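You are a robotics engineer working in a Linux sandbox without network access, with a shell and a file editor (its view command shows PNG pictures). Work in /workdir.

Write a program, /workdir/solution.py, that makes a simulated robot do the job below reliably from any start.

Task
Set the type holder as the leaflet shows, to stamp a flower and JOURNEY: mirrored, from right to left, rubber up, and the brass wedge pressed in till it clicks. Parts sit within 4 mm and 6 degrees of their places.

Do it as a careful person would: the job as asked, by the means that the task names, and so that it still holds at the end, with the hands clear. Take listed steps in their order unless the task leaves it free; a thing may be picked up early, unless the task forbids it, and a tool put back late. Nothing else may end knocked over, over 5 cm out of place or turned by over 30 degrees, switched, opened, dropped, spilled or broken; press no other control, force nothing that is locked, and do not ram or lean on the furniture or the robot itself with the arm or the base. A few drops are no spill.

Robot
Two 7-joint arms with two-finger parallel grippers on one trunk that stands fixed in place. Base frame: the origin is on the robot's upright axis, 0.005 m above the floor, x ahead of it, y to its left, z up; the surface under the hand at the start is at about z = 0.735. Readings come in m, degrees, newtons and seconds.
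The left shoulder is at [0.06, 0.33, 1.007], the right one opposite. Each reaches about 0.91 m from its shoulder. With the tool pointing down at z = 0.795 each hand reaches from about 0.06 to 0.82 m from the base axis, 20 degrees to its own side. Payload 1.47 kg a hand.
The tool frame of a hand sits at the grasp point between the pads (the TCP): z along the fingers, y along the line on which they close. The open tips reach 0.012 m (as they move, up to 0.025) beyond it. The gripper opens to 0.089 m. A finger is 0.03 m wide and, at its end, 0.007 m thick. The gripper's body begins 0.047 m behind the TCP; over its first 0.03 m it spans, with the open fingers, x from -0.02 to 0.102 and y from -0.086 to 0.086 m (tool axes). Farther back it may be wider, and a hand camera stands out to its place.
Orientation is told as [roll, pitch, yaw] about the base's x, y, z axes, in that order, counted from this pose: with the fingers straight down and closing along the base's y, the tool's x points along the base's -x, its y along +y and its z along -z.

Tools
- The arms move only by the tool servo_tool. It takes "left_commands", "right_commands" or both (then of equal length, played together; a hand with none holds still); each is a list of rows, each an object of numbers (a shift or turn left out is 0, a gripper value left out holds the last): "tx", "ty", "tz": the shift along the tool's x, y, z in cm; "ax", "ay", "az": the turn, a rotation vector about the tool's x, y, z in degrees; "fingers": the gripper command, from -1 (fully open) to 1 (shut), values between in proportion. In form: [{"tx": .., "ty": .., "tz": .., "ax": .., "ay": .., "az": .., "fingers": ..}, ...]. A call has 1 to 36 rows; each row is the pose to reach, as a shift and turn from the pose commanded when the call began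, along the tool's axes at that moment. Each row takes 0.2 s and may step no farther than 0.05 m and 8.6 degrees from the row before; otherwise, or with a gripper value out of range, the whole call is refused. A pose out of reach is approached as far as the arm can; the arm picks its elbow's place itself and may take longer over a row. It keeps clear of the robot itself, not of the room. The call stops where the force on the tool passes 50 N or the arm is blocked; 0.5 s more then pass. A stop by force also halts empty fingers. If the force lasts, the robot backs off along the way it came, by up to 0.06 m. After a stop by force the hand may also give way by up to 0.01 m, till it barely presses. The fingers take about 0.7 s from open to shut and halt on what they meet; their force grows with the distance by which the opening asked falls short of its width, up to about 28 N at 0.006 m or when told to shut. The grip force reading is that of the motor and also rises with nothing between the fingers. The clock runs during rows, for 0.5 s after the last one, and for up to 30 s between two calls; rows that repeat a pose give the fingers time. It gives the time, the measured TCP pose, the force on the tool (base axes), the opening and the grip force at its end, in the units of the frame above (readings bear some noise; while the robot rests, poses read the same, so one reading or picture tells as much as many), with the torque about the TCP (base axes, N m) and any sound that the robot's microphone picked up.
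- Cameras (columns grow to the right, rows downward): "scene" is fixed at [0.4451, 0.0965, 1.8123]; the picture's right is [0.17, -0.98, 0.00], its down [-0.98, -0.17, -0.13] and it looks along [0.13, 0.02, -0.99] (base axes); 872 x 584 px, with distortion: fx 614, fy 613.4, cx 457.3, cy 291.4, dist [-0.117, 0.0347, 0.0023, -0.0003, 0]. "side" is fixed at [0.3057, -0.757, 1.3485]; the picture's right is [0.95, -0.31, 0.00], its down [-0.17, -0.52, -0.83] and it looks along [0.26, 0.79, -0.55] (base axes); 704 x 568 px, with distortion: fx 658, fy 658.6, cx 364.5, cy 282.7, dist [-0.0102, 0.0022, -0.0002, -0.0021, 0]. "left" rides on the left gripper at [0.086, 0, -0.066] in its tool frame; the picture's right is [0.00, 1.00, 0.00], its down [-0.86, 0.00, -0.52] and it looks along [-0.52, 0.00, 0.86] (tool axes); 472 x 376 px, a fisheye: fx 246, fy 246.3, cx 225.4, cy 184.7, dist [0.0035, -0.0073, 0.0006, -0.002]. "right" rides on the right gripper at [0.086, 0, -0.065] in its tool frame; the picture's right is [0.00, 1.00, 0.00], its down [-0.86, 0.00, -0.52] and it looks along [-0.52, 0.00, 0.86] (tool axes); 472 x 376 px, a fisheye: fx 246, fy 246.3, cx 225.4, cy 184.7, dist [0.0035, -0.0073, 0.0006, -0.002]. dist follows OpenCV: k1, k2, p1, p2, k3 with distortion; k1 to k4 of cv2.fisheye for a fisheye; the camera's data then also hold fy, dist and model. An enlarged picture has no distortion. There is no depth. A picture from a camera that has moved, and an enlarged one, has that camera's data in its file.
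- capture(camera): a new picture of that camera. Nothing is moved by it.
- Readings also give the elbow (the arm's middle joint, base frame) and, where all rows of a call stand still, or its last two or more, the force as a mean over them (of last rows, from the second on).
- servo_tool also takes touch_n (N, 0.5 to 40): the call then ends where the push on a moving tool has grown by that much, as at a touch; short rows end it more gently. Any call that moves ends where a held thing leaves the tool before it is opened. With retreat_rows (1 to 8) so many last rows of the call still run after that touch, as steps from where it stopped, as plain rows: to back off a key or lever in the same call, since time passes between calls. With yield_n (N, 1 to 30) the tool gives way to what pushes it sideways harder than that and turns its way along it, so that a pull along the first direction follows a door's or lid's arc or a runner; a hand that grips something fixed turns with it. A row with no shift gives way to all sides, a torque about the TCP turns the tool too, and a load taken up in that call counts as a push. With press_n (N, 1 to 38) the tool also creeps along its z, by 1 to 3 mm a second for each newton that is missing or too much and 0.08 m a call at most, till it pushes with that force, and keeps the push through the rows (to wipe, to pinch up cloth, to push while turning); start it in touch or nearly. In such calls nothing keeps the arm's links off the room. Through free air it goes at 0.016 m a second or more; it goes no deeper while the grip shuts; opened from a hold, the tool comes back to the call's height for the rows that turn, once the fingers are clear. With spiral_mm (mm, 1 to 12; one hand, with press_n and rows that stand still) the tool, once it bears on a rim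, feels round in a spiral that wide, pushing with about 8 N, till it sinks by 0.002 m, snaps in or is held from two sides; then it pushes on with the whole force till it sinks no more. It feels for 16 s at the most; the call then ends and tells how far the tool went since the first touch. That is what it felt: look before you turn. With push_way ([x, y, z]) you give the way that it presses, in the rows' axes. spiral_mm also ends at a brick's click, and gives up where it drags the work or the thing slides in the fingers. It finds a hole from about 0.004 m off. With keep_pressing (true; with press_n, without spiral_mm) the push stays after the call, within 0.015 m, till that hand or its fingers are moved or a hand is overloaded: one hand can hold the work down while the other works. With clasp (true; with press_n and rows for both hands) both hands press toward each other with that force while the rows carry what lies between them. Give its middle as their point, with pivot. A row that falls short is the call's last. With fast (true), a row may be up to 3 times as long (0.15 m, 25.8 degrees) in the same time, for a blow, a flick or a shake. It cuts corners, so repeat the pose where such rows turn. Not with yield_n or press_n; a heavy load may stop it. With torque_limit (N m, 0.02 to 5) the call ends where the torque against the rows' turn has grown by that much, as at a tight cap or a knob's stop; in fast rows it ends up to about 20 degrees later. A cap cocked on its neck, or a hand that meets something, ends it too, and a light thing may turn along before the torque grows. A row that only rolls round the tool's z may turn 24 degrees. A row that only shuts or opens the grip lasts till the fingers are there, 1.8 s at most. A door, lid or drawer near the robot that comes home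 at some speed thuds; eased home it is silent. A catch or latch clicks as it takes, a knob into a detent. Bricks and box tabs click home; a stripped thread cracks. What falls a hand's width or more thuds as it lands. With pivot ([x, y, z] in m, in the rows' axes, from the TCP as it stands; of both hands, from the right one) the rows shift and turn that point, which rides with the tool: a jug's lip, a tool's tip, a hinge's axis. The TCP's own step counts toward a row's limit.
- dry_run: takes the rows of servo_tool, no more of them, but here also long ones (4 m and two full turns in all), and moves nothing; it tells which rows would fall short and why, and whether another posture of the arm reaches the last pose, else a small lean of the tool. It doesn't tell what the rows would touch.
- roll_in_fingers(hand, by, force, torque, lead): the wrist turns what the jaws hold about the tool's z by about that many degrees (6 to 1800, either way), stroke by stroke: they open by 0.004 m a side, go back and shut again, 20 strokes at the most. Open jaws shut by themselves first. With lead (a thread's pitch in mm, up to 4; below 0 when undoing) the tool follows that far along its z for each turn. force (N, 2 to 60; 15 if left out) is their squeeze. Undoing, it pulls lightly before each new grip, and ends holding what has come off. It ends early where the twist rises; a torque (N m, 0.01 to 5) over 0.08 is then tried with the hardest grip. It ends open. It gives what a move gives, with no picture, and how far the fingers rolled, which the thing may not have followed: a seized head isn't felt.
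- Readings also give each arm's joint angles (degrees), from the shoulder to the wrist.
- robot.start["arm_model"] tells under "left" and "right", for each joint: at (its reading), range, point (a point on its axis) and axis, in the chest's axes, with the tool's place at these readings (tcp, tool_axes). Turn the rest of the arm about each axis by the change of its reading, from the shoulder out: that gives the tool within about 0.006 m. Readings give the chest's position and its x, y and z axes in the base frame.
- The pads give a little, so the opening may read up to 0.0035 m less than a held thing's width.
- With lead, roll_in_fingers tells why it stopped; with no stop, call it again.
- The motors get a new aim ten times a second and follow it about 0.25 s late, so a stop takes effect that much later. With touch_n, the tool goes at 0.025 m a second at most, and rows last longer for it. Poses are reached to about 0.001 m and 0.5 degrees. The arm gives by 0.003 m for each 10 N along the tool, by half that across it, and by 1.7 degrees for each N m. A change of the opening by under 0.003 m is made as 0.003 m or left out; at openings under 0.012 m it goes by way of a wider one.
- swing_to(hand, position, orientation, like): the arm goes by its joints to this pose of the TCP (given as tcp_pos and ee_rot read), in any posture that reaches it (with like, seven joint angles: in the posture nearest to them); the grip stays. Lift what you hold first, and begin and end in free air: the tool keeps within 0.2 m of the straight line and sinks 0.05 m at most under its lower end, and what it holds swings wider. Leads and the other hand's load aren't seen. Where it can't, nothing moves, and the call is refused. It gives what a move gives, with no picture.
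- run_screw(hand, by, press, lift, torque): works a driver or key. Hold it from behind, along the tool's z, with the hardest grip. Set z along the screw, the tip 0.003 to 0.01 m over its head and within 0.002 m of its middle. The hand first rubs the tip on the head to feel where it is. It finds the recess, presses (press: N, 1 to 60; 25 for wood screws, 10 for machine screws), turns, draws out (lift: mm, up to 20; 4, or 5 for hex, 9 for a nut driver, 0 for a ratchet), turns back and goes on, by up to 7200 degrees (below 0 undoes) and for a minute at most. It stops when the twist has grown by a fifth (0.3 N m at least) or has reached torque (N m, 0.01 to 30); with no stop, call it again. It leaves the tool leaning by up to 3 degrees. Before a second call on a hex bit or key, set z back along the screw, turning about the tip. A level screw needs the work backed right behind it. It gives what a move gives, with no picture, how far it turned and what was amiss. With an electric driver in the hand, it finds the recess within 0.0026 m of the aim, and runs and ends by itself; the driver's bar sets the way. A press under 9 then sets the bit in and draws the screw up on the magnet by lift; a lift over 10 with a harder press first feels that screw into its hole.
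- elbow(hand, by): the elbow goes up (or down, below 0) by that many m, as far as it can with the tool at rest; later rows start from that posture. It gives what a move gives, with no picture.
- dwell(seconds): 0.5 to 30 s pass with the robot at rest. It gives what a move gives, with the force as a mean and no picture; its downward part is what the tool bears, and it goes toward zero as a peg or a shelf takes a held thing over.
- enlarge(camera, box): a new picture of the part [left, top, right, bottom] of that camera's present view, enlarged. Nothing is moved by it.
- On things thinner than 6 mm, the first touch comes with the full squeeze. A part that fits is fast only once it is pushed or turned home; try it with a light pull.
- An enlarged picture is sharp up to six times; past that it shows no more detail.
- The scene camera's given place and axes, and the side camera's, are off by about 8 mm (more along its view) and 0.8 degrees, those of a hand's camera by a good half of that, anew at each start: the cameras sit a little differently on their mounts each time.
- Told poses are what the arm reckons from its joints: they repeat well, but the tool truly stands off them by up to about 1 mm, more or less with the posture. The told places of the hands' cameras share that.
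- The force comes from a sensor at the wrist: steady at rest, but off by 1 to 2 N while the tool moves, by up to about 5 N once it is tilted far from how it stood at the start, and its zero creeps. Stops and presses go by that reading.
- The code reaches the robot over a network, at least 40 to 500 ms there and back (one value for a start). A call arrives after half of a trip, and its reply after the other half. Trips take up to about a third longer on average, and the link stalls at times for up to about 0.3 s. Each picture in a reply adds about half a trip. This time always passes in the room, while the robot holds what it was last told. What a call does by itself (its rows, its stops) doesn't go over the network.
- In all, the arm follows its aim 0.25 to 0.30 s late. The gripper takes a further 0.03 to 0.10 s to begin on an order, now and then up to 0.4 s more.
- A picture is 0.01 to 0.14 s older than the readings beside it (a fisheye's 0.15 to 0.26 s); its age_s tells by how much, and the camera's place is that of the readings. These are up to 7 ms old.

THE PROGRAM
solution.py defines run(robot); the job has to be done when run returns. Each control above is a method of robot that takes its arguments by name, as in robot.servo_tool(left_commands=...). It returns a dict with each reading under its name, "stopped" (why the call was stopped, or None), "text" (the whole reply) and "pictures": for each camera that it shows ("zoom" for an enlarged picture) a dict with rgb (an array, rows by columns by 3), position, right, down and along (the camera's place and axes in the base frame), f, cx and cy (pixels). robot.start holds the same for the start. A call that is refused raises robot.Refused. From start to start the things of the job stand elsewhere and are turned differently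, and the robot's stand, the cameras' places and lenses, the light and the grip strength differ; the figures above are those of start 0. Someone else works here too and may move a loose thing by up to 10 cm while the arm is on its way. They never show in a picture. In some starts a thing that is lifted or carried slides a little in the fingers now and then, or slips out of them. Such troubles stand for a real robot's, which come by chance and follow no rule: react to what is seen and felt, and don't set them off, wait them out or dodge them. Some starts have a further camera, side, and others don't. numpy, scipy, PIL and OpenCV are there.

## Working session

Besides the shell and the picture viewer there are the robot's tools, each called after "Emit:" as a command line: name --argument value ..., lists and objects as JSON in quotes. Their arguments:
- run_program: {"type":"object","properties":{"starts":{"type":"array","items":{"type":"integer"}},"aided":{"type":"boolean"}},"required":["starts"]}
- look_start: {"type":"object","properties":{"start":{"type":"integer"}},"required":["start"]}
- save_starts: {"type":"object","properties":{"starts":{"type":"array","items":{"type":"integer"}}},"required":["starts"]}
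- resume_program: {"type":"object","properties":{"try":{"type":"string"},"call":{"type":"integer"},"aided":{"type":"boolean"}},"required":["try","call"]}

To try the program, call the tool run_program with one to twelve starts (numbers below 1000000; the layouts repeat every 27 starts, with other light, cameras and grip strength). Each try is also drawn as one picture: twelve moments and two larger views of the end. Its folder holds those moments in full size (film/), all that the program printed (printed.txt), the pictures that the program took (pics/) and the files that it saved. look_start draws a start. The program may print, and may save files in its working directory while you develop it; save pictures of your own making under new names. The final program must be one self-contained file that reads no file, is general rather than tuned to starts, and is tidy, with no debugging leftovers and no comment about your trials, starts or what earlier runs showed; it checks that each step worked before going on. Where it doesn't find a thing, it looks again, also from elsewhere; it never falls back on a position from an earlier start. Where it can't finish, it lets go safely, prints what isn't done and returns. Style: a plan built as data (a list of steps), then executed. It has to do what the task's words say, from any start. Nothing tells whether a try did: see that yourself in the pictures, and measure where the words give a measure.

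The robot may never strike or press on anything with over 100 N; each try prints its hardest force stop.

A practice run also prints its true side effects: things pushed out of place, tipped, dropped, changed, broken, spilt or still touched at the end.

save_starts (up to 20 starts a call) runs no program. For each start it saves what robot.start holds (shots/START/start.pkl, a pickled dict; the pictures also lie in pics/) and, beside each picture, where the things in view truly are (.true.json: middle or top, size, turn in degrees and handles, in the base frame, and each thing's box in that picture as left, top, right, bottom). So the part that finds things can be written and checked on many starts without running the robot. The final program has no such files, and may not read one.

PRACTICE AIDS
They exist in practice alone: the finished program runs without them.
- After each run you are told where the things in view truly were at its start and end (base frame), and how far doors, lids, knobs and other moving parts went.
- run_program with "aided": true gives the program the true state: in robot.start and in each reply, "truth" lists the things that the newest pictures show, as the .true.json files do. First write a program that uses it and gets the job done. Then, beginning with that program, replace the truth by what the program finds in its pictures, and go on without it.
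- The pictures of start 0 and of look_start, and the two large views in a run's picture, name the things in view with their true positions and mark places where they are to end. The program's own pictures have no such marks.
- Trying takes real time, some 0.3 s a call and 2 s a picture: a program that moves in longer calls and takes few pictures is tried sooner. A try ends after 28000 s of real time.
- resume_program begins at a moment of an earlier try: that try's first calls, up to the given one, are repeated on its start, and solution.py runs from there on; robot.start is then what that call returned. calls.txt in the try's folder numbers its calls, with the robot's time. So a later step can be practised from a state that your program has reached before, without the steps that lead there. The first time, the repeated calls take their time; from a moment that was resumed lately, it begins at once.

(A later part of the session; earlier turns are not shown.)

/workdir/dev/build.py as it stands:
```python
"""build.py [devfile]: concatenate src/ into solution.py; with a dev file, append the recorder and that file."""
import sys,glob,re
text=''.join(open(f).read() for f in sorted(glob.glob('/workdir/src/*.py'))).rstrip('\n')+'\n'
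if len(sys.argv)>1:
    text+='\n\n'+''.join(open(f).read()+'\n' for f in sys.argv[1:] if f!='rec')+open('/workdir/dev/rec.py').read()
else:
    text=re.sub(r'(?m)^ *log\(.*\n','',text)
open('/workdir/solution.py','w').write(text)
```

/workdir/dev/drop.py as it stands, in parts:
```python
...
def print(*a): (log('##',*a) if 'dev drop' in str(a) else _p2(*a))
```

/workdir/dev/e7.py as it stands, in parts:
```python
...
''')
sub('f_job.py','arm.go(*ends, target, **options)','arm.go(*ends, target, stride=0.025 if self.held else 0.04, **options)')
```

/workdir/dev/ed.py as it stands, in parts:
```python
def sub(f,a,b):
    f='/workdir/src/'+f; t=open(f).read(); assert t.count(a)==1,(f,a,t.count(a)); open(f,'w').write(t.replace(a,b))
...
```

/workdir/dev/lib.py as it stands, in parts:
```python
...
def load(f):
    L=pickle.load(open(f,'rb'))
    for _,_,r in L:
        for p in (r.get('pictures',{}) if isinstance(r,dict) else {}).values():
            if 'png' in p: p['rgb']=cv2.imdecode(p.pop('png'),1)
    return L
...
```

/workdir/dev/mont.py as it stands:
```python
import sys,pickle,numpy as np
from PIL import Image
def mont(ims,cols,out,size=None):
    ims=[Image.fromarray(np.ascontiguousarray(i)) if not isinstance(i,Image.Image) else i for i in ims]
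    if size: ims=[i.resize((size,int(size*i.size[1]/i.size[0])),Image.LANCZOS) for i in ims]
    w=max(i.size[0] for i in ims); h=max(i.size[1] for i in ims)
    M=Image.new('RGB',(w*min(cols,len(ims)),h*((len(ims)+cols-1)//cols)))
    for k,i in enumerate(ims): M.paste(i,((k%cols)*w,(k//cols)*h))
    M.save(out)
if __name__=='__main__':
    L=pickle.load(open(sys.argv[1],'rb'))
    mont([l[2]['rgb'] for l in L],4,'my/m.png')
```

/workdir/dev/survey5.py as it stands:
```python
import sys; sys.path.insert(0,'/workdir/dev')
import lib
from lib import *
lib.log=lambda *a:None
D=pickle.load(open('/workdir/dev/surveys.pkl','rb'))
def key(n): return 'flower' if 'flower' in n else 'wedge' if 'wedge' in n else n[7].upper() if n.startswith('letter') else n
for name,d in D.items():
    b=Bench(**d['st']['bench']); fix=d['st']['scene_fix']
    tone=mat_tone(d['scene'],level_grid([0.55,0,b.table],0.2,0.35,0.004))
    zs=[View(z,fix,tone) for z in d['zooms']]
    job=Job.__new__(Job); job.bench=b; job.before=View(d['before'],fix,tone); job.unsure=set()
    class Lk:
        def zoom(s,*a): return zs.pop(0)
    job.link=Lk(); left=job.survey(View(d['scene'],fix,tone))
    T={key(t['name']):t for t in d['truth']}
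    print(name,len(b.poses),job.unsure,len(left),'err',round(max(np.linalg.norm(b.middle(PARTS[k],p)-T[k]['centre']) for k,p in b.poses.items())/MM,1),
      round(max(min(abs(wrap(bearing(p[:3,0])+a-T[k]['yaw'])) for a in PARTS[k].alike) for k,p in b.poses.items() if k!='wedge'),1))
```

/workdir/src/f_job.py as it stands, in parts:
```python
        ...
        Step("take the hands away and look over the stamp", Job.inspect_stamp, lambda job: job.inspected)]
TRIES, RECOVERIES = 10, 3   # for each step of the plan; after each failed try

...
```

```bash
cd /workdir && cat dev/lib.py
```

```text
import sys,glob,pickle,json,time
sys.path.insert(0,'/workdir/dev')
from mont import mont
exec(compile(''.join(open(f).read() for f in sorted(glob.glob('/workdir/src/*.py'))),'all_src','exec'))
np.set_printoptions(precision=4,suppress=True,linewidth=160)
def truth(n):
    T=json.load(open(glob.glob(f'/workdir/shots/{n%27}/pics/*scene*.true.json')[0]))['things']
    for f in glob.glob(f'/workdir/shots/{n%27}/pics/*.true.json'):
        T+=[t for t in json.load(open(f))['things'] if t['name'] not in [u['name'] for u in T]]
    def key(n): return 'flower' if 'flower' in n else 'wedge' if 'wedge' in n else n[7].upper() if n.startswith('letter') else 'holder' if 'holder' in n else n
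    return {key(t['name']):t for t in T}
def draw(view,shape,groups,k=1,im=None,colour=(0,255,255)):
    im=cv2.resize(view.picture['rgb'],None,fx=k,fy=k) if im is None else im
    for e in groups:
        if len(e.points):
            for u in view.project(carry(shape,e.points+e.outward*e.radius))[0]: cv2.circle(im,tuple(int(a) for a in (u+0.5)*k),1,colour,-1)
    return im
def load(f):
    L=pickle.load(open(f,'rb'))
    for _,_,r in L:
        for p in (r.get('pictures',{}) if isinstance(r,dict) else {}).values():
            if 'png' in p: p['rgb']=cv2.imdecode(p.pop('png'),1)
    return L
def recorded(pattern):
    out={}
    for f in sorted(glob.glob(f'/workdir/runs/{pattern}/calls.pkl')):
        out[int(f.split('start')[-1].split('/')[0])]=load(f)
    return dict(sorted(out.items()))
def calib_data():
    D={}
    for n,L in {**recorded('009_*'),**recorded('010_*')}.items():
        d=dict(scene=None,zooms=[],right=[],left=[],start=L[0][2])
        for name,k,r in L:
            if name=='capture': d['scene']=r['pictures']['scene']
            if name=='enlarge': (d['zooms'] if k['camera']=='scene' else d[k['camera']]).append(r['pictures']['zoom'])
        D[n]=d
    return dict(sorted(D.items()))
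def log(*a): print(*a)
class StopReplay(BaseException): pass
def replay(folder, upto):
    """Run the try's own solution on its recorded replies up to that call; returns (namespace, job, log)."""
    folder=glob.glob(f'/workdir/runs/{folder}')[0]
    L=load(folder+'/calls.pkl')
    whole=open(folder+'/solution.py').read()
    text=whole.split('np.set_printoptions(precision=2')[0]
    if 'SEED=' in whole: text+=whole[whole.index('SEED='):whole.index('_ov=Job.overview')]
    ns={'log':lambda *a:None,'print':lambda *a:None,'__name__':'builtins'}
    exec(compile(text,'old','exec'),ns)
    class R:
        class Refused(Exception): pass
        start=L[0][2]; i=0
        def __getattr__(s,name):
            def f(**k):
                s.i+=1
                if s.i>upto: raise StopReplay
                assert L[s.i][0]==name,(s.i,L[s.i][0],name)
                if 'refused' in L[s.i][2]: raise s.Refused(L[s.i][2]['refused'])
                return L[s.i][2]
            return f
    jobs=[]; init=ns['Job'].__init__
    def keep(s,r): init(s,r); jobs.append(s)
    ns['Job'].__init__=keep
    try: ns['run'](R())
    except StopReplay: pass
    return ns,jobs[0],L
def state_of(job):
    b=job.bench
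    return dict(bench={k:getattr(b,k) for k in ('table','scale','holder','leaflet','free_spots','poses','seated')},scene_fix=job.scene_fix,
                arms={a.hand:dict(fix=a.camera.fix,tone=a.camera.tone,calibrated=a.calibrated,bias=a.bias) for a in job.arms})
def view_at(L,i,st):
    name,k,r=L[i]
    if k['camera']=='scene':
        j=max(j for j in range(i+1) if L[j][0]=='capture' and L[j][1]['camera']=='scene')
        tone=mat_tone(L[j][2]['pictures']['scene'],level_grid([0.55,0,st['bench']['table']],0.2,0.35,0.004))
        return View(list(r['pictures'].values())[0],st['scene_fix'],tone)
    a=st['arms'][k['camera']]
    v=View(list(r['pictures'].values())[0],a['fix'],a['tone']); v.told=shift(*a['bias'])@v.told
    return v
def tool_at(L,i,hand):
    r=[l[2] for l in L[:i+1] if hand+'_tcp_pos' in l[2]][-1]
    p=shift(*r[hand+'_tcp_pos']); p[:3,:3]=Rotation.from_euler('xyz',r[hand+'_ee_rot'],degrees=True).as_matrix(); return p@DOWN
def case_of(c):
    b=Bench(**c['bench']); views=[]
    for pic,fix,tone,told in c['views']:
        v=View({**pic,'rgb':cv2.imdecode(pic['rgb'],1)},fix,tone); v.told=told; views.append(v)
    class Rb: start=c['start']
    link=Link(Rb); return b,views,[Arm(link,'right'),Arm(link,'left')],PARTS[c['part']]
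```

```bash
cd /workdir && cat > /tmp/a.py <<'EOF'
import sys; sys.path.insert(0,'dev')
from lib import *
L=pickle.load(open('runs/026_start70/calls.pkl','rb'))
for i in list(range(704,711))+list(range(791,796)):
    n,k,r=L[i]
    h='right' if i<750 else 'left'
    print(i,n,{a:(b if not isinstance(b,list) else (len(b),{x:round(y,2) for x,y in b[-1].items()} if isinstance(b[-1],dict) else b)) for a,b in k.items()})
    print('   ',r.get('stopped'),r.get(h+'_tcp_pos'),r.get(h+'_ee_rot'),r.get(h+'_force'),r.get(h+'_finger_gap'),r.get(h+'_grasp_force'),r.get('heard'))
ims=[cv2.imdecode(L[i][2]['pictures']['zoom']['png'],1) for i in range(694,704) if L[i][0]=='enlarge']
for i in (707,708,709):
    print(i,L[i][2]['pictures'].keys())
    ims+=[cv2.imdecode(p['png'],1) for c,p in L[i][2]['pictures'].items() if c=='right']
print([im.shape for im in ims])
ims=[cv2.resize(im,(480,400)) for im in ims]
while len(ims)%4: ims.append(np.zeros_like(ims[0]))
cv2.imwrite('my/s70.png',np.vstack([np.hstack(ims[i:i+4]) for i in range(0,len(ims),4)])[...,::-1])
EOF
python3 /tmp/a.py
```

```text
704 servo_tool {'right_commands': (1, {'tx': -1.92, 'ty': 0.21, 'tz': 0.34, 'ax': -0.02, 'ay': -0.01, 'az': 0.02, 'fingers': 0.04})}
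    None [0.6185, -0.0629, 0.845] [0.0, 0.0, -84.3] [-0.5, 0.2, 0.4] 0.0432 0.1 None
705 servo_tool {'right_commands': (1, {'tx': 0.01, 'ty': -0.01, 'tz': 2.01, 'ax': 0.0, 'ay': 0.0, 'az': 0.0})}
    None [0.6187, -0.0632, 0.8244] [0.0, -0.1, -84.3] [-0.4, -0.2, 0.6] 0.0432 0.0 None
706 servo_tool {'right_commands': (1, {'tx': 0.01, 'ty': -0.01, 'tz': 1.2, 'ax': 0.0, 'ay': 0.01, 'az': 0.0})}
    None [0.6178, -0.0628, 0.8119] [-0.1, -0.1, -84.3] [-0.3, 0.0, 0.2] 0.0432 0.0 None
707 servo_tool {'right_commands': (8, {'tx': 0.01, 'ty': -0.0, 'tz': 2.11, 'ax': -0.01, 'ay': 0.02, 'az': 0.0}), 'touch_n': 3.0}
    None [0.618, -0.0624, 0.791] [0.0, -0.1, -84.3] [0.0, -0.2, 0.1] 0.0432 0.0 None
708 servo_tool {'right_commands': (1, {'tx': 0.0, 'ty': 0.0, 'tz': 0.0, 'ax': -0.0, 'ay': 0.0, 'az': 0.0, 'fingers': 1.0})}
    None [0.6222, -0.0601, 0.8027] [0.8, 0.2, -84.3] [1.9, -0.1, 14.2] 0.0 22.7 None
709 servo_tool {'right_commands': (4, {'tx': 0.02, 'ty': 0.09, 'tz': -6.09, 'ax': 0.0, 'ay': 0.0, 'az': 0.0})}
    stopped in row 4 (right hand): the held thing left the tool; the commanded pose is now the measured one [0.6183, -0.0621, 0.8413] [0.0, -0.1, -84.3] [-0.5, 0.0, 0.3] 0.0 22.7 None
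710 servo_tool {'right_commands': (2, {'tx': -0.0, 'ty': 0.0, 'tz': -2.23, 'ax': -0.0, 'ay': 0.0, 'az': 0.0})}
    None [0.6183, -0.0624, 0.8638] [0.0, 0.0, -84.3] [-0.3, -0.3, 0.1] 0.0 22.5 None
791 servo_tool {'left_commands': (1, {'tx': -0.01, 'ty': -0.01, 'tz': 2.0, 'ax': 0.0, 'ay': 0.0, 'az': -0.03})}
    None [0.6139, -0.0589, 0.8255] [-0.1, 0.1, 96.2] [-0.9, -0.5, 0.0] 0.0416 0.0 None
792 servo_tool {'left_commands': (1, {'tx': -0.02, 'ty': -0.01, 'tz': 1.21, 'ax': -0.01, 'ay': -0.02, 'az': -0.01})}
    None [0.6137, -0.0585, 0.8121] [-0.1, 0.0, 96.1] [-0.7, -0.6, 0.4] 0.0416 0.1 None
793 servo_tool {'left_commands': (8, {'tx': -0.01, 'ty': -0.02, 'tz': 2.11, 'ax': -0.01, 'ay': -0.0, 'az': -0.03}), 'touch_n': 3.0}
    None [0.6139, -0.058, 0.7903] [0.0, 0.0, 96.2] [-0.8, -0.6, -0.2] 0.0416 0.0 None
794 servo_tool {'left_commands': (1, {'tx': -0.0, 'ty': 0.0, 'tz': 0.0, 'ax': -0.0, 'ay': 0.0, 'az': -0.0, 'fingers': 1.0})}
    None [0.614, -0.0583, 0.7927] [-0.2, 0.1, 96.2] [-1.4, 0.1, 2.7] 0.0257 27.9 None
795 servo_tool {'left_commands': (4, {'tx': 0.0, 'ty': -0.0, 'tz': -5.2, 'ax': -0.0, 'ay': 0.0, 'az': 0.0})}
    None [0.6135, -0.0586, 0.8427] [0.0, 0.0, 96.1] [-0.6, -0.3, -0.6] 0.0257 27.7 None
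707 dict_keys([])
708 dict_keys([])
709 dict_keys([])
[(583, 872, 3), (472, 472, 3), (472, 472, 3), (472, 472, 3)]
```

View /workdir/my/s70.png

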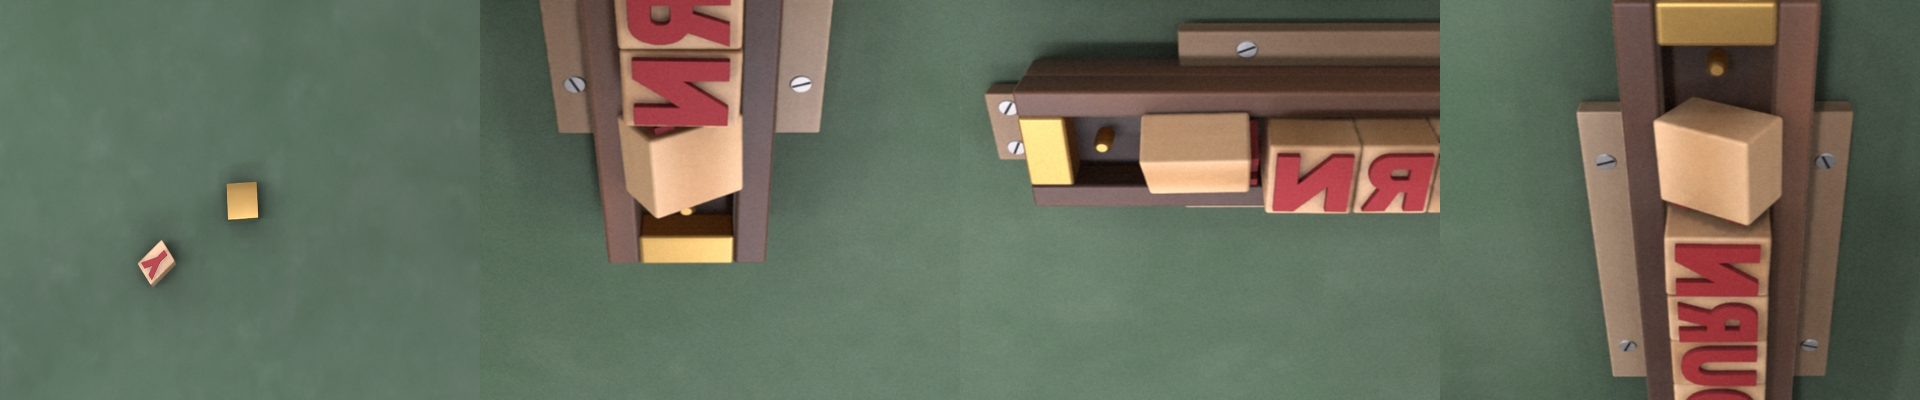

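```bash
cd /workdir && python3 - <<'EOF'
import sys; sys.path.insert(0,'dev')
from ed import *
sub('f_job.py','TRIES, RECOVERIES = 10, 3 ','TRIES, RECOVERIES = 15, 3 ')
EOF
python3 dev/build.py && awk 'length>120 {print FILENAME": "FNR}' solution.py; grep -n "log(" solution.py; grep -n "open(\|truth\|pickle" solution.py; wc -l solution.py; python3 - <<'EOF'
import ast,re
t=open('/workdir/solution.py').read(); tree=ast.parse(t)
names=set()
for n in ast.walk(tree):
    if isinstance(n,(ast.FunctionDef,ast.ClassDef)): names.add(n.name)
    if isinstance(n,ast.Name) and isinstance(n.ctx,ast.Store): names.add(n.id)
    if isinstance(n,ast.Attribute) and isinstance(n.ctx,ast.Store): names.add(n.attr)
    if isinstance(n,ast.alias): names.add(n.asname or n.name)
print([n for n in sorted(names) if len(re.findall(r'\b'+re.escape(n)+r'\b',t))<2])
# unused locals / args per function
for f in ast.walk(tree):
    if isinstance(f,ast.FunctionDef):
        st={n.id for n in ast.walk(f) if isinstance(n,ast.Name) and isinstance(n.ctx,ast.Store)}|{a.arg for a in f.args.args}
        ld={n.id for n in ast.walk(f) if isinstance(n,ast.Name) and isinstance(n.ctx,ast.Load)}
        if st-ld-{'_','self'}: print(f.name,st-ld-{'_','self'})
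EOF
python3 -m pyflakes solution.py 2>&1 | head; python3 dev/survey5.py 2>&1 | tail -5
```

```text
239:            log = np.log(cv2.GaussianBlur(self.picture["rgb"].astype(np.float32), (0, 0), 0.8) + 6)
1691 solution.py
[]
python3.13: No module named pyflakes
018_start37 9 {'wedge'} 9 err 3.3 2.1
018_start38 9 {'wedge'} 9 err 2.2 3.6
018_start39 9 {'wedge'} 9 err 2.4 2.8
020_start41 9 {'wedge'} 9 err 3.6 1.9
020_start57 9 {'wedge'} 10 err 1.4 3.2
```

Emit:
run_program --starts '[81,82,83,84,85,86,87,88,89,90,91,92]'

```text
start 81: the program ran to its end; ended at 709 s after 389 calls; force stops 0; side effects: none; picture: runs/027_start81/film.png
truly, at the start (base frame, m): flower type block middle [0.541, 0.212, 0.749], turned 144.0 degrees; letter j type block middle [0.714, -0.284, 0.749], turned 168.0 degrees; letter o type block middle [0.806, 0.359, 0.749], turned 40.0 degrees; letter u type block middle [0.614, -0.363, 0.749], turned -81.0 degrees; letter r type block middle [0.603, 0.26, 0.749], turned -172.0 degrees; letter n type block middle [0.44, 0.003, 0.749], turned 143.0 degrees; letter e type block middle [0.595, 0.189, 0.749], turned -11.0 degrees; letter y type block middle [0.672, 0.257, 0.749], turned -154.0 degrees; brass wedge middle [0.677, 0.004, 0.743], turned -26.0 degrees; type holder middle [0.595, 0.024, 0.746], turned -89.0 degrees
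truly, at the end (base frame, m): flower type block middle [0.596, -0.047, 0.76], turned 91.0 degrees; letter j type block middle [0.596, -0.028, 0.76], turned -90.0 degrees; letter o type block middle [0.596, -0.01, 0.76], turned -90.0 degrees; letter u type block middle [0.596, 0.01, 0.76], turned -90.0 degrees; letter r type block middle [0.596, 0.028, 0.76], turned -90.0 degrees; letter n type block middle [0.595, 0.047, 0.76], turned 90.0 degrees; letter e type block middle [0.595, 0.065, 0.76], turned -90.0 degrees; letter y type block middle [0.595, 0.081, 0.76], turned -90.0 degrees; brass wedge middle [0.595, 0.099, 0.758], turned 91.0 degrees
Done.

start 82: the program ran to its end; ended at 511 s after 337 calls; force stops 0; side effects: none; picture: runs/027_start82/film.png
truly, at the start (base frame, m): flower type block middle [0.472, 0.02, 0.755], turned -125.0 degrees; letter j type block middle [0.597, -0.345, 0.755], turned -49.0 degrees; letter o type block middle [0.584, -0.266, 0.755], turned -107.0 degrees; letter u type block middle [0.571, -0.544, 0.755], turned -94.0 degrees; letter r type block middle [0.472, 0.093, 0.755], turned 4.0 degrees; letter n type block middle [0.467, -0.197, 0.755], turned 1.0 degrees; letter e type block middle [0.444, -0.109, 0.755], turned -37.0 degrees; letter y type block middle [0.378, -0.1, 0.755], turned -10.0 degrees; brass wedge middle [0.674, 0.076, 0.749], turned 177.0 degrees; type holder middle [0.537, -0.132, 0.753], turned -91.0 degrees; leaflet middle [0.801, -0.194, 0.88], turned -87.0 degrees
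truly, at the end (base frame, m): flower type block middle [0.537, -0.205, 0.767], turned -91.0 degrees; letter j type block middle [0.537, -0.186, 0.767], turned -91.0 degrees; letter o type block middle [0.538, -0.168, 0.767], turned -91.0 degrees; letter u type block middle [0.537, -0.147, 0.767], turned -91.0 degrees; letter r type block middle [0.538, -0.128, 0.767], turned -91.0 degrees; letter n type block middle [0.538, -0.109, 0.767], turned 89.0 degrees; letter e type block middle [0.539, -0.091, 0.767], turned -91.0 degrees; letter y type block middle [0.539, -0.075, 0.767], turned -91.0 degrees; brass wedge middle [0.539, -0.057, 0.764], turned -91.0 degrees
Done.

start 83: the program ran to its end; ended at 496 s after 340 calls; force stops 0; side effects: none; picture: runs/027_start83/film.png
truly, at the start (base frame, m): flower type block middle [0.462, 0.027, 0.759], turned -39.0 degrees; letter j type block middle [0.478, -0.113, 0.759], turned -23.0 degrees; letter o type block middle [0.582, 0.125, 0.759], turned -38.0 degrees; letter u type block middle [0.571, -0.144, 0.759], turned -7.0 degrees; letter r type block middle [0.628, -0.156, 0.759], turned 103.0 degrees; letter n type block middle [0.431, -0.207, 0.759], turned -178.0 degrees; letter e type block middle [0.673, 0.059, 0.759], turned -166.0 degrees; letter y type block middle [0.665, 0.119, 0.759], turned -14.0 degrees; brass wedge middle [0.618, 0.178, 0.753], turned 45.0 degrees; type holder middle [0.623, -0.018, 0.756], turned -87.0 degrees
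truly, at the end (base frame, m): flower type block middle [0.627, -0.091, 0.77], turned 3.0 degrees; letter j type block middle [0.626, -0.072, 0.77], turned -87.0 degrees; letter o type block middle [0.625, -0.053, 0.77], turned -88.0 degrees; letter u type block middle [0.624, -0.032, 0.77], turned -88.0 degrees; letter r type block middle [0.623, -0.014, 0.77], turned -88.0 degrees; letter n type block middle [0.622, 0.006, 0.77], turned -88.0 degrees; letter e type block middle [0.622, 0.024, 0.77], turned -88.0 degrees; letter y type block middle [0.621, 0.042, 0.77], turned -87.0 degrees; brass wedge middle [0.62, 0.059, 0.768], turned 93.0 degrees
Done.

start 84: the program ran to its end; ended at 578 s after 356 calls; force stops 0; side effects: none; picture: runs/027_start84/film.png
truly, at the start (base frame, m): flower type block middle [0.8, 0.079, 0.762], turned 129.0 degrees; letter j type block middle [0.627, -0.35, 0.762], turned 165.0 degrees; letter o type block middle [0.676, -0.148, 0.762], turned -135.0 degrees; letter u type block middle [0.635, -0.296, 0.762], turned -42.0 degrees; letter r type block middle [0.473, 0.015, 0.762], turned -42.0 degrees; letter n type block middle [0.479, -0.214, 0.762], turned -53.0 degrees; letter e type block middle [0.453, -0.141, 0.762], turned 127.0 degrees; letter y type block middle [0.704, 0.209, 0.762], turned 117.0 degrees; brass wedge middle [0.721, 0.076, 0.756], turned -67.0 degrees; type holder middle [0.571, -0.11, 0.76], turned -92.0 degrees; leaflet middle [0.822, -0.209, 0.88], turned -92.0 degrees
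truly, at the end (base frame, m): flower type block middle [0.568, -0.185, 0.774], turned 88.0 degrees; letter j type block middle [0.569, -0.166, 0.774], turned -92.0 degrees; letter o type block middle [0.569, -0.146, 0.774], turned -93.0 degrees; letter u type block middle [0.571, -0.124, 0.774], turned -93.0 degrees; letter r type block middle [0.571, -0.105, 0.774], turned -93.0 degrees; letter n type block middle [0.572, -0.084, 0.774], turned -93.0 degrees; letter e type block middle [0.573, -0.065, 0.774], turned -92.0 degrees; letter y type block middle [0.573, -0.048, 0.774], turned -92.0 degrees; brass wedge middle [0.574, -0.03, 0.772], turned 88.0 degrees
Done.

start 85: the program ran to its end; ended at 503 s after 356 calls; force stops 0; side effects: none; picture: runs/027_start85/film.png
truly, at the start (base frame, m): flower type block middle [0.636, -0.04, 0.757], turned -82.0 degrees; letter j type block middle [0.53, -0.218, 0.757], turned -116.0 degrees; letter o type block middle [0.597, 0.201, 0.757], turned 94.0 degrees; letter u type block middle [0.531, -0.308, 0.757], turned -142.0 degrees; letter r type block middle [0.541, 0.233, 0.757], turned -23.0 degrees; letter n type block middle [0.481, -0.098, 0.757], turned -39.0 degrees; letter e type block middle [0.674, -0.258, 0.757], turned 155.0 degrees; letter y type block middle [0.544, 0.103, 0.757], turned -72.0 degrees; brass wedge middle [0.688, 0.031, 0.75], turned 133.0 degrees; type holder middle [0.58, -0.145, 0.754], turned -86.0 degrees
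truly, at the end (base frame, m): flower type block middle [0.585, -0.218, 0.768], turned 4.0 degrees; letter j type block middle [0.583, -0.2, 0.768], turned -86.0 degrees; letter o type block middle [0.583, -0.181, 0.768], turned 94.0 degrees; letter u type block middle [0.581, -0.16, 0.768], turned -86.0 degrees; letter r type block middle [0.58, -0.142, 0.768], turned -86.0 degrees; letter n type block middle [0.579, -0.122, 0.768], turned -86.0 degrees; letter e type block middle [0.577, -0.104, 0.768], turned -86.0 degrees; letter y type block middle [0.576, -0.086, 0.768], turned -86.0 degrees; brass wedge middle [0.575, -0.07, 0.766], turned 94.0 degrees
Done.

start 86: the program ran to its end; ended at 859 s after 536 calls; force stops 0; side effects: none; picture: runs/027_start86/film.png
truly, at the start (base frame, m): flower type block middle [0.719, -0.021, 0.748], turned 83.0 degrees; letter j type block middle [0.724, -0.242, 0.748], turned -65.0 degrees; letter o type block middle [0.566, 0.109, 0.748], turned 158.0 degrees; letter u type block middle [0.578, -0.319, 0.748], turned -145.0 degrees; letter r type block middle [0.674, -0.148, 0.748], turned 61.0 degrees; letter n type block middle [0.736, -0.453, 0.748], turned 23.0 degrees; letter e type block middle [0.727, -0.15, 0.748], turned -127.0 degrees; letter y type block middle [0.533, 0.004, 0.748], turned -98.0 degrees; brass wedge middle [0.562, 0.162, 0.741], turned -158.0 degrees; type holder middle [0.624, -0.114, 0.745], turned -94.0 degrees
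truly, at the end (base frame, m): flower type block middle [0.62, -0.188, 0.759], turned 176.0 degrees; letter j type block middle [0.621, -0.168, 0.759], turned -94.0 degrees; letter o type block middle [0.622, -0.149, 0.759], turned -94.0 degrees; letter u type block middle [0.624, -0.127, 0.759], turned -94.0 degrees; letter r type block middle [0.625, -0.108, 0.759], turned -94.0 degrees; letter n type block middle [0.627, -0.088, 0.759], turned 86.0 degrees; letter e type block middle [0.628, -0.069, 0.759], turned -94.0 degrees; letter y type block middle [0.629, -0.052, 0.759], turned -94.0 degrees; brass wedge middle [0.63, -0.035, 0.757], turned -94.0 degrees
set the flower block: the part slipped out of the right hand
set the R block: the part slipped out of the right hand
set the R block: the R is not where it was seen
set the wedge on its pin: the part slipped out of the left hand
Done.

start 87: the program ran to its end; ended at 556 s after 337 calls; force stops 0; side effects: none; picture: runs/027_start87/film.png
truly, at the start (base frame, m): flower type block middle [0.482, -0.019, 0.748], turned 177.0 degrees; letter j type block middle [0.724, -0.114, 0.748], turned -95.0 degrees; letter o type block middle [0.43, 0.033, 0.748], turned 117.0 degrees; letter u type block middle [0.712, -0.267, 0.748], turned 55.0 degrees; letter r type block middle [0.719, 0.104, 0.748], turned 160.0 degrees; letter n type block middle [0.562, -0.248, 0.748], turned 30.0 degrees; letter e type block middle [0.692, -0.074, 0.748], turned 89.0 degrees; letter y type block middle [0.639, 0.047, 0.748], turned 161.0 degrees; brass wedge middle [0.634, 0.129, 0.742], turned 22.0 degrees; type holder middle [0.602, -0.111, 0.746], turned -95.0 degrees; leaflet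 middle [0.88, -0.169, 0.875], turned -96.0 degrees
truly, at the end (base frame, m): flower type block middle [0.597, -0.182, 0.76], turned -95.0 degrees; letter j type block middle [0.599, -0.163, 0.76], turned -95.0 degrees; letter o type block middle [0.6, -0.145, 0.76], turned 85.0 degrees; letter u type block middle [0.602, -0.124, 0.76], turned -95.0 degrees; letter r type block middle [0.604, -0.106, 0.76], turned -95.0 degrees; letter n type block middle [0.605, -0.087, 0.76], turned 85.0 degrees; letter e type block middle [0.607, -0.069, 0.76], turned -95.0 degrees; letter y type block middle [0.608, -0.053, 0.76], turned -95.0 degrees; brass wedge middle [0.609, -0.035, 0.757], turned 85.0 degrees
Done.

start 88: the program ran to its end; ended at 636 s after 406 calls; force stops 0; side effects: none; picture: runs/027_start88/film.png
truly, at the start (base frame, m): flower type block middle [0.619, 0.122, 0.747], turned -1.0 degrees; letter j type block middle [0.657, -0.435, 0.747], turned 91.0 degrees; letter o type block middle [0.567, 0.051, 0.747], turned 164.0 degrees; letter u type block middle [0.568, -0.419, 0.747], turned -21.0 degrees; letter r type block middle [0.651, -0.009, 0.747], turned -174.0 degrees; letter n type block middle [0.595, -0.314, 0.747], turned -35.0 degrees; letter e type block middle [0.438, -0.227, 0.747], turned 125.0 degrees; letter y type block middle [0.473, -0.129, 0.747], turned -144.0 degrees; brass wedge middle [0.661, 0.165, 0.74], turned 121.0 degrees; type holder middle [0.578, -0.132, 0.744], turned -93.0 degrees; leaflet middle [0.851, -0.157, 0.869], turned -91.0 degrees
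truly, at the end (base frame, m): flower type block middle [0.575, -0.205, 0.758], turned -3.0 degrees; letter j type block middle [0.576, -0.186, 0.758], turned -93.0 degrees; letter o type block middle [0.577, -0.167, 0.758], turned -93.0 degrees; letter u type block middle [0.578, -0.146, 0.758], turned -93.0 degrees; letter r type block middle [0.579, -0.127, 0.758], turned -94.0 degrees; letter n type block middle [0.58, -0.107, 0.758], turned 86.0 degrees; letter e type block middle [0.581, -0.088, 0.758], turned -94.0 degrees; letter y type block middle [0.582, -0.072, 0.758], turned -94.0 degrees; brass wedge middle [0.583, -0.054, 0.756], turned 87.0 degrees
set the flower block: the part slipped out of the right hand
Done.

start 89: the program ran to its end; ended at 662 s after 397 calls; force stops 0; side effects: none; picture: runs/027_start89/film.png
truly, at the start (base frame, m): flower type block middle [0.491, -0.061, 0.762], turned -117.0 degrees; letter j type block middle [0.715, -0.161, 0.762], turned 114.0 degrees; letter o type block middle [0.477, -0.137, 0.762], turned -83.0 degrees; letter u type block middle [0.69, -0.366, 0.762], turned -9.0 degrees; letter r type block middle [0.696, -0.071, 0.762], turned 96.0 degrees; letter n type block middle [0.587, -0.41, 0.762], turned 33.0 degrees; letter e type block middle [0.48, -0.296, 0.762], turned -84.0 degrees; letter y type block middle [0.646, 0.052, 0.762], turned 123.0 degrees; brass wedge middle [0.806, 0.1, 0.756], turned 52.0 degrees; type holder middle [0.593, -0.115, 0.76], turned -96.0 degrees
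truly, at the end (base frame, m): flower type block middle [0.586, -0.189, 0.774], turned -96.0 degrees; letter j type block middle [0.587, -0.17, 0.774], turned -96.0 degrees; letter o type block middle [0.59, -0.151, 0.774], turned -96.0 degrees; letter u type block middle [0.592, -0.13, 0.774], turned -96.0 degrees; letter r type block middle [0.594, -0.111, 0.774], turned -96.0 degrees; letter n type block middle [0.596, -0.091, 0.774], turned 84.0 degrees; letter e type block middle [0.598, -0.072, 0.774], turned -96.0 degrees; letter y type block middle [0.6, -0.056, 0.774], turned -96.0 degrees; brass wedge middle [0.601, -0.037, 0.771], turned 84.0 degrees
set the flower block: the flower is not where it was seen
Done.

start 90: the program ran to its end; ended at 709 s after 383 calls; force stops 0; side effects: none; picture: runs/027_start90/film.png
truly, at the start (base frame, m): flower type block middle [0.48, -0.027, 0.761], turned 9.0 degrees; letter j type block middle [0.67, -0.243, 0.761], turned 6.0 degrees; letter o type block middle [0.516, -0.181, 0.761], turned 13.0 degrees; letter u type block middle [0.588, -0.25, 0.761], turned -166.0 degrees; letter r type block middle [0.673, 0.215, 0.761], turned 103.0 degrees; letter n type block middle [0.643, -0.305, 0.761], turned -101.0 degrees; letter e type block middle [0.666, -0.126, 0.761], turned 21.0 degrees; letter y type block middle [0.612, 0.174, 0.761], turned -141.0 degrees; brass wedge middle [0.664, -0.011, 0.754], turned 62.0 degrees; type holder middle [0.579, -0.103, 0.758], turned -90.0 degrees
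truly, at the end (base frame, m): flower type block middle [0.58, -0.177, 0.772], turned 90.0 degrees; letter j type block middle [0.58, -0.157, 0.772], turned -90.0 degrees; letter o type block middle [0.58, -0.139, 0.772], turned 90.0 degrees; letter u type block middle [0.58, -0.117, 0.772], turned -90.0 degrees; letter r type block middle [0.58, -0.097, 0.772], turned -90.0 degrees; letter n type block middle [0.58, -0.077, 0.772], turned -90.0 degrees; letter e type block middle [0.58, -0.058, 0.772], turned -90.0 degrees; letter y type block middle [0.58, -0.041, 0.772], turned -90.0 degrees; brass wedge middle [0.58, -0.023, 0.77], turned -90.0 degrees
set the R block: the part slipped out of the left hand
Done.

start 91: the program ran to its end; ended at 776 s after 474 calls; force stops 0; side effects: none; picture: runs/027_start91/film.png
truly, at the start (base frame, m): flower type block middle [0.63, 0.01, 0.756], turned -19.0 degrees; letter j type block middle [0.397, -0.285, 0.756], turned -63.0 degrees; letter o type block middle [0.567, 0.14, 0.756], turned -23.0 degrees; letter u type block middle [0.631, -0.214, 0.756], turned -141.0 degrees; letter r type block middle [0.522, 0.042, 0.756], turned 10.0 degrees; letter n type block middle [0.525, -0.263, 0.756], turned 89.0 degrees; letter e type block middle [0.645, -0.048, 0.756], turned 102.0 degrees; letter y type block middle [0.516, 0.149, 0.756], turned 94.0 degrees; brass wedge middle [0.622, 0.066, 0.75], turned 104.0 degrees; type holder middle [0.574, -0.097, 0.754], turned -91.0 degrees
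truly, at the end (base frame, m): flower type block middle [0.573, -0.172, 0.768], turned -1.0 degrees; letter j type block middle [0.574, -0.152, 0.768], turned -91.0 degrees; letter o type block middle [0.574, -0.133, 0.768], turned 89.0 degrees; letter u type block middle [0.574, -0.111, 0.768], turned -91.0 degrees; letter r type block middle [0.575, -0.092, 0.768], turned -91.0 degrees; letter n type block middle [0.575, -0.072, 0.768], turned 89.0 degrees; letter e type block middle [0.576, -0.053, 0.768], turned -91.0 degrees; letter y type block middle [0.576, -0.034, 0.768], turned -91.0 degrees; brass wedge middle [0.576, -0.018, 0.765], turned 89.0 degrees
set the J block: the part slipped out of the right hand
set the O block: the part slipped out of the left hand
Done.

start 92: the program ran to its end; ended at 552 s after 335 calls; force stops 0; side effects: none; picture: runs/027_start92/film.png
truly, at the start (base frame, m): flower type block middle [0.525, 0.151, 0.745], turned 151.0 degrees; letter j type block middle [0.419, -0.03, 0.745], turned -107.0 degrees; letter o type block middle [0.63, 0.026, 0.745], turned 179.0 degrees; letter u type block middle [0.664, -0.163, 0.745], turned 72.0 degrees; letter r type block middle [0.572, -0.186, 0.745], turned -106.0 degrees; letter n type block middle [0.506, -0.115, 0.745], turned 177.0 degrees; letter e type block middle [0.693, -0.265, 0.745], turned -159.0 degrees; letter y type block middle [0.485, 0.23, 0.745], turned 170.0 degrees; brass wedge middle [0.594, 0.157, 0.739], turned 81.0 degrees; type holder middle [0.558, -0.02, 0.743], turned -85.0 degrees
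truly, at the end (base frame, m): flower type block middle [0.566, -0.095, 0.757], turned 95.0 degrees; letter j type block middle [0.564, -0.075, 0.757], turned -85.0 degrees; letter o type block middle [0.562, -0.056, 0.757], turned 95.0 degrees; letter u type block middle [0.561, -0.034, 0.757], turned -85.0 degrees; letter r type block middle [0.559, -0.015, 0.757], turned -85.0 degrees; letter n type block middle [0.557, 0.006, 0.757], turned -85.0 degrees; letter e type block middle [0.555, 0.024, 0.757], turned -85.0 degrees; letter y type block middle [0.554, 0.041, 0.757], turned -85.0 degrees; brass wedge middle [0.552, 0.059, 0.755], turned 95.0 degrees
Done.
```

View /workdir/runs/027_start86/film.png

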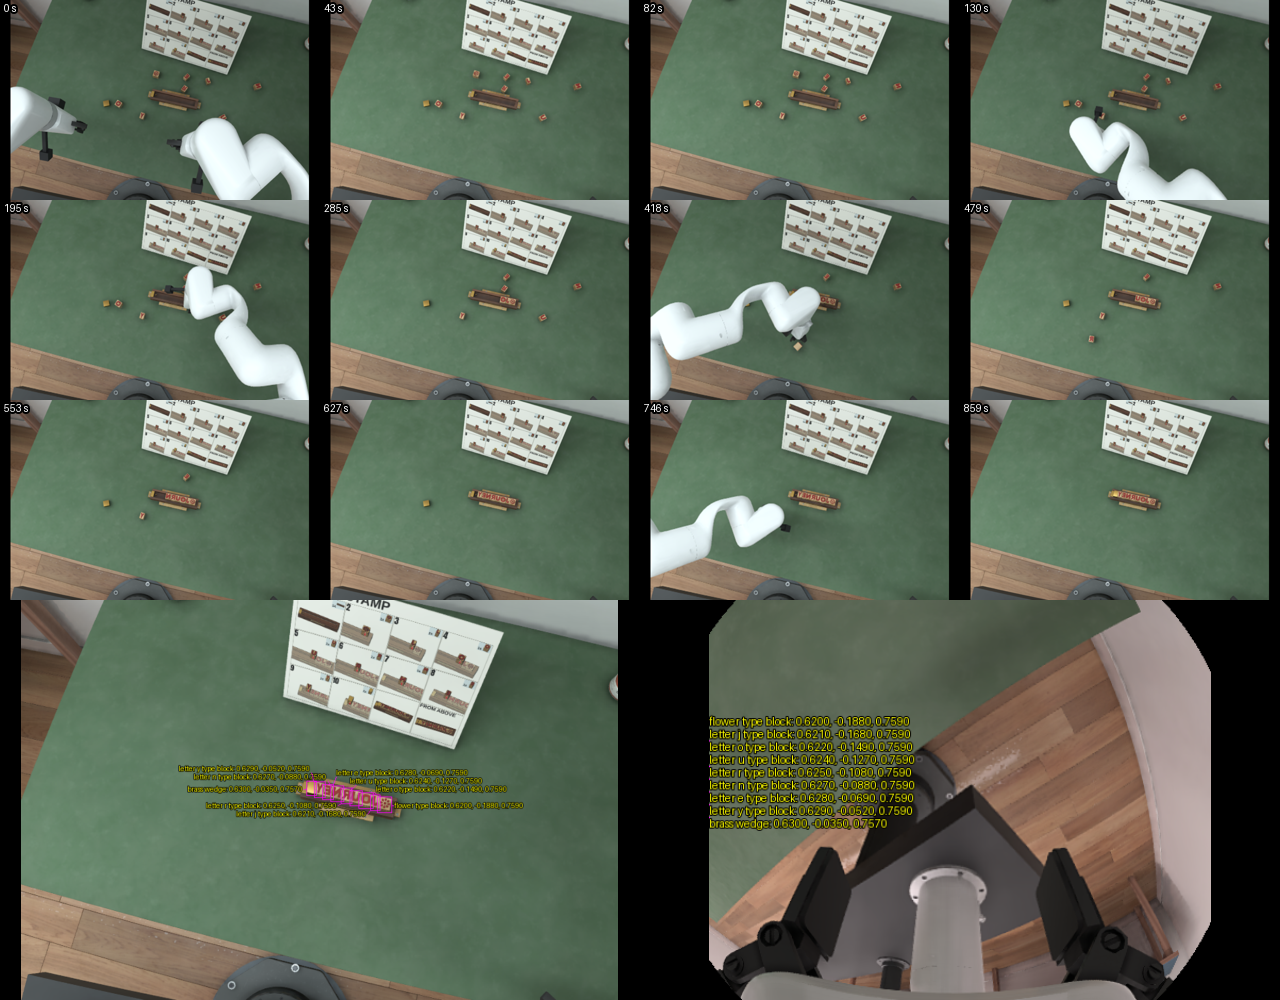

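```bash
cd /workdir && cp solution.py dev/solution_027.py; ls runs/027_start86 runs/027_start86/film | head -40; ls runs/027_start86/pics | tail -4; tail -12 runs/027_start86/calls.txt | cut -c1-250
```

```text
runs/027_start86:
calls.txt
film
film.png
pics
printed.txt
solution.py

runs/027_start86/film:
00_0s.png
01_43s.png
02_82s.png
03_130s.png
04_195s.png
05_285s.png
06_418s.png
07_479s.png
08_553s.png
09_627s.png
10_746s.png
11_859s.png
566_zoom.json
566_zoom.png
585_zoom.json
585_zoom.png
525 843.8 s servo_tool
526 844.9 s servo_tool
527 846.0 s servo_tool
528 847.1 s servo_tool
529 848.2 s servo_tool
530 849.4 s servo_tool
531 850.5 s servo_tool
532 851.6 s servo_tool
533 854.1 s servo_tool
534 856.2 s servo_tool
535 858.5 s swing_to
536 858.7 s enlarge
```

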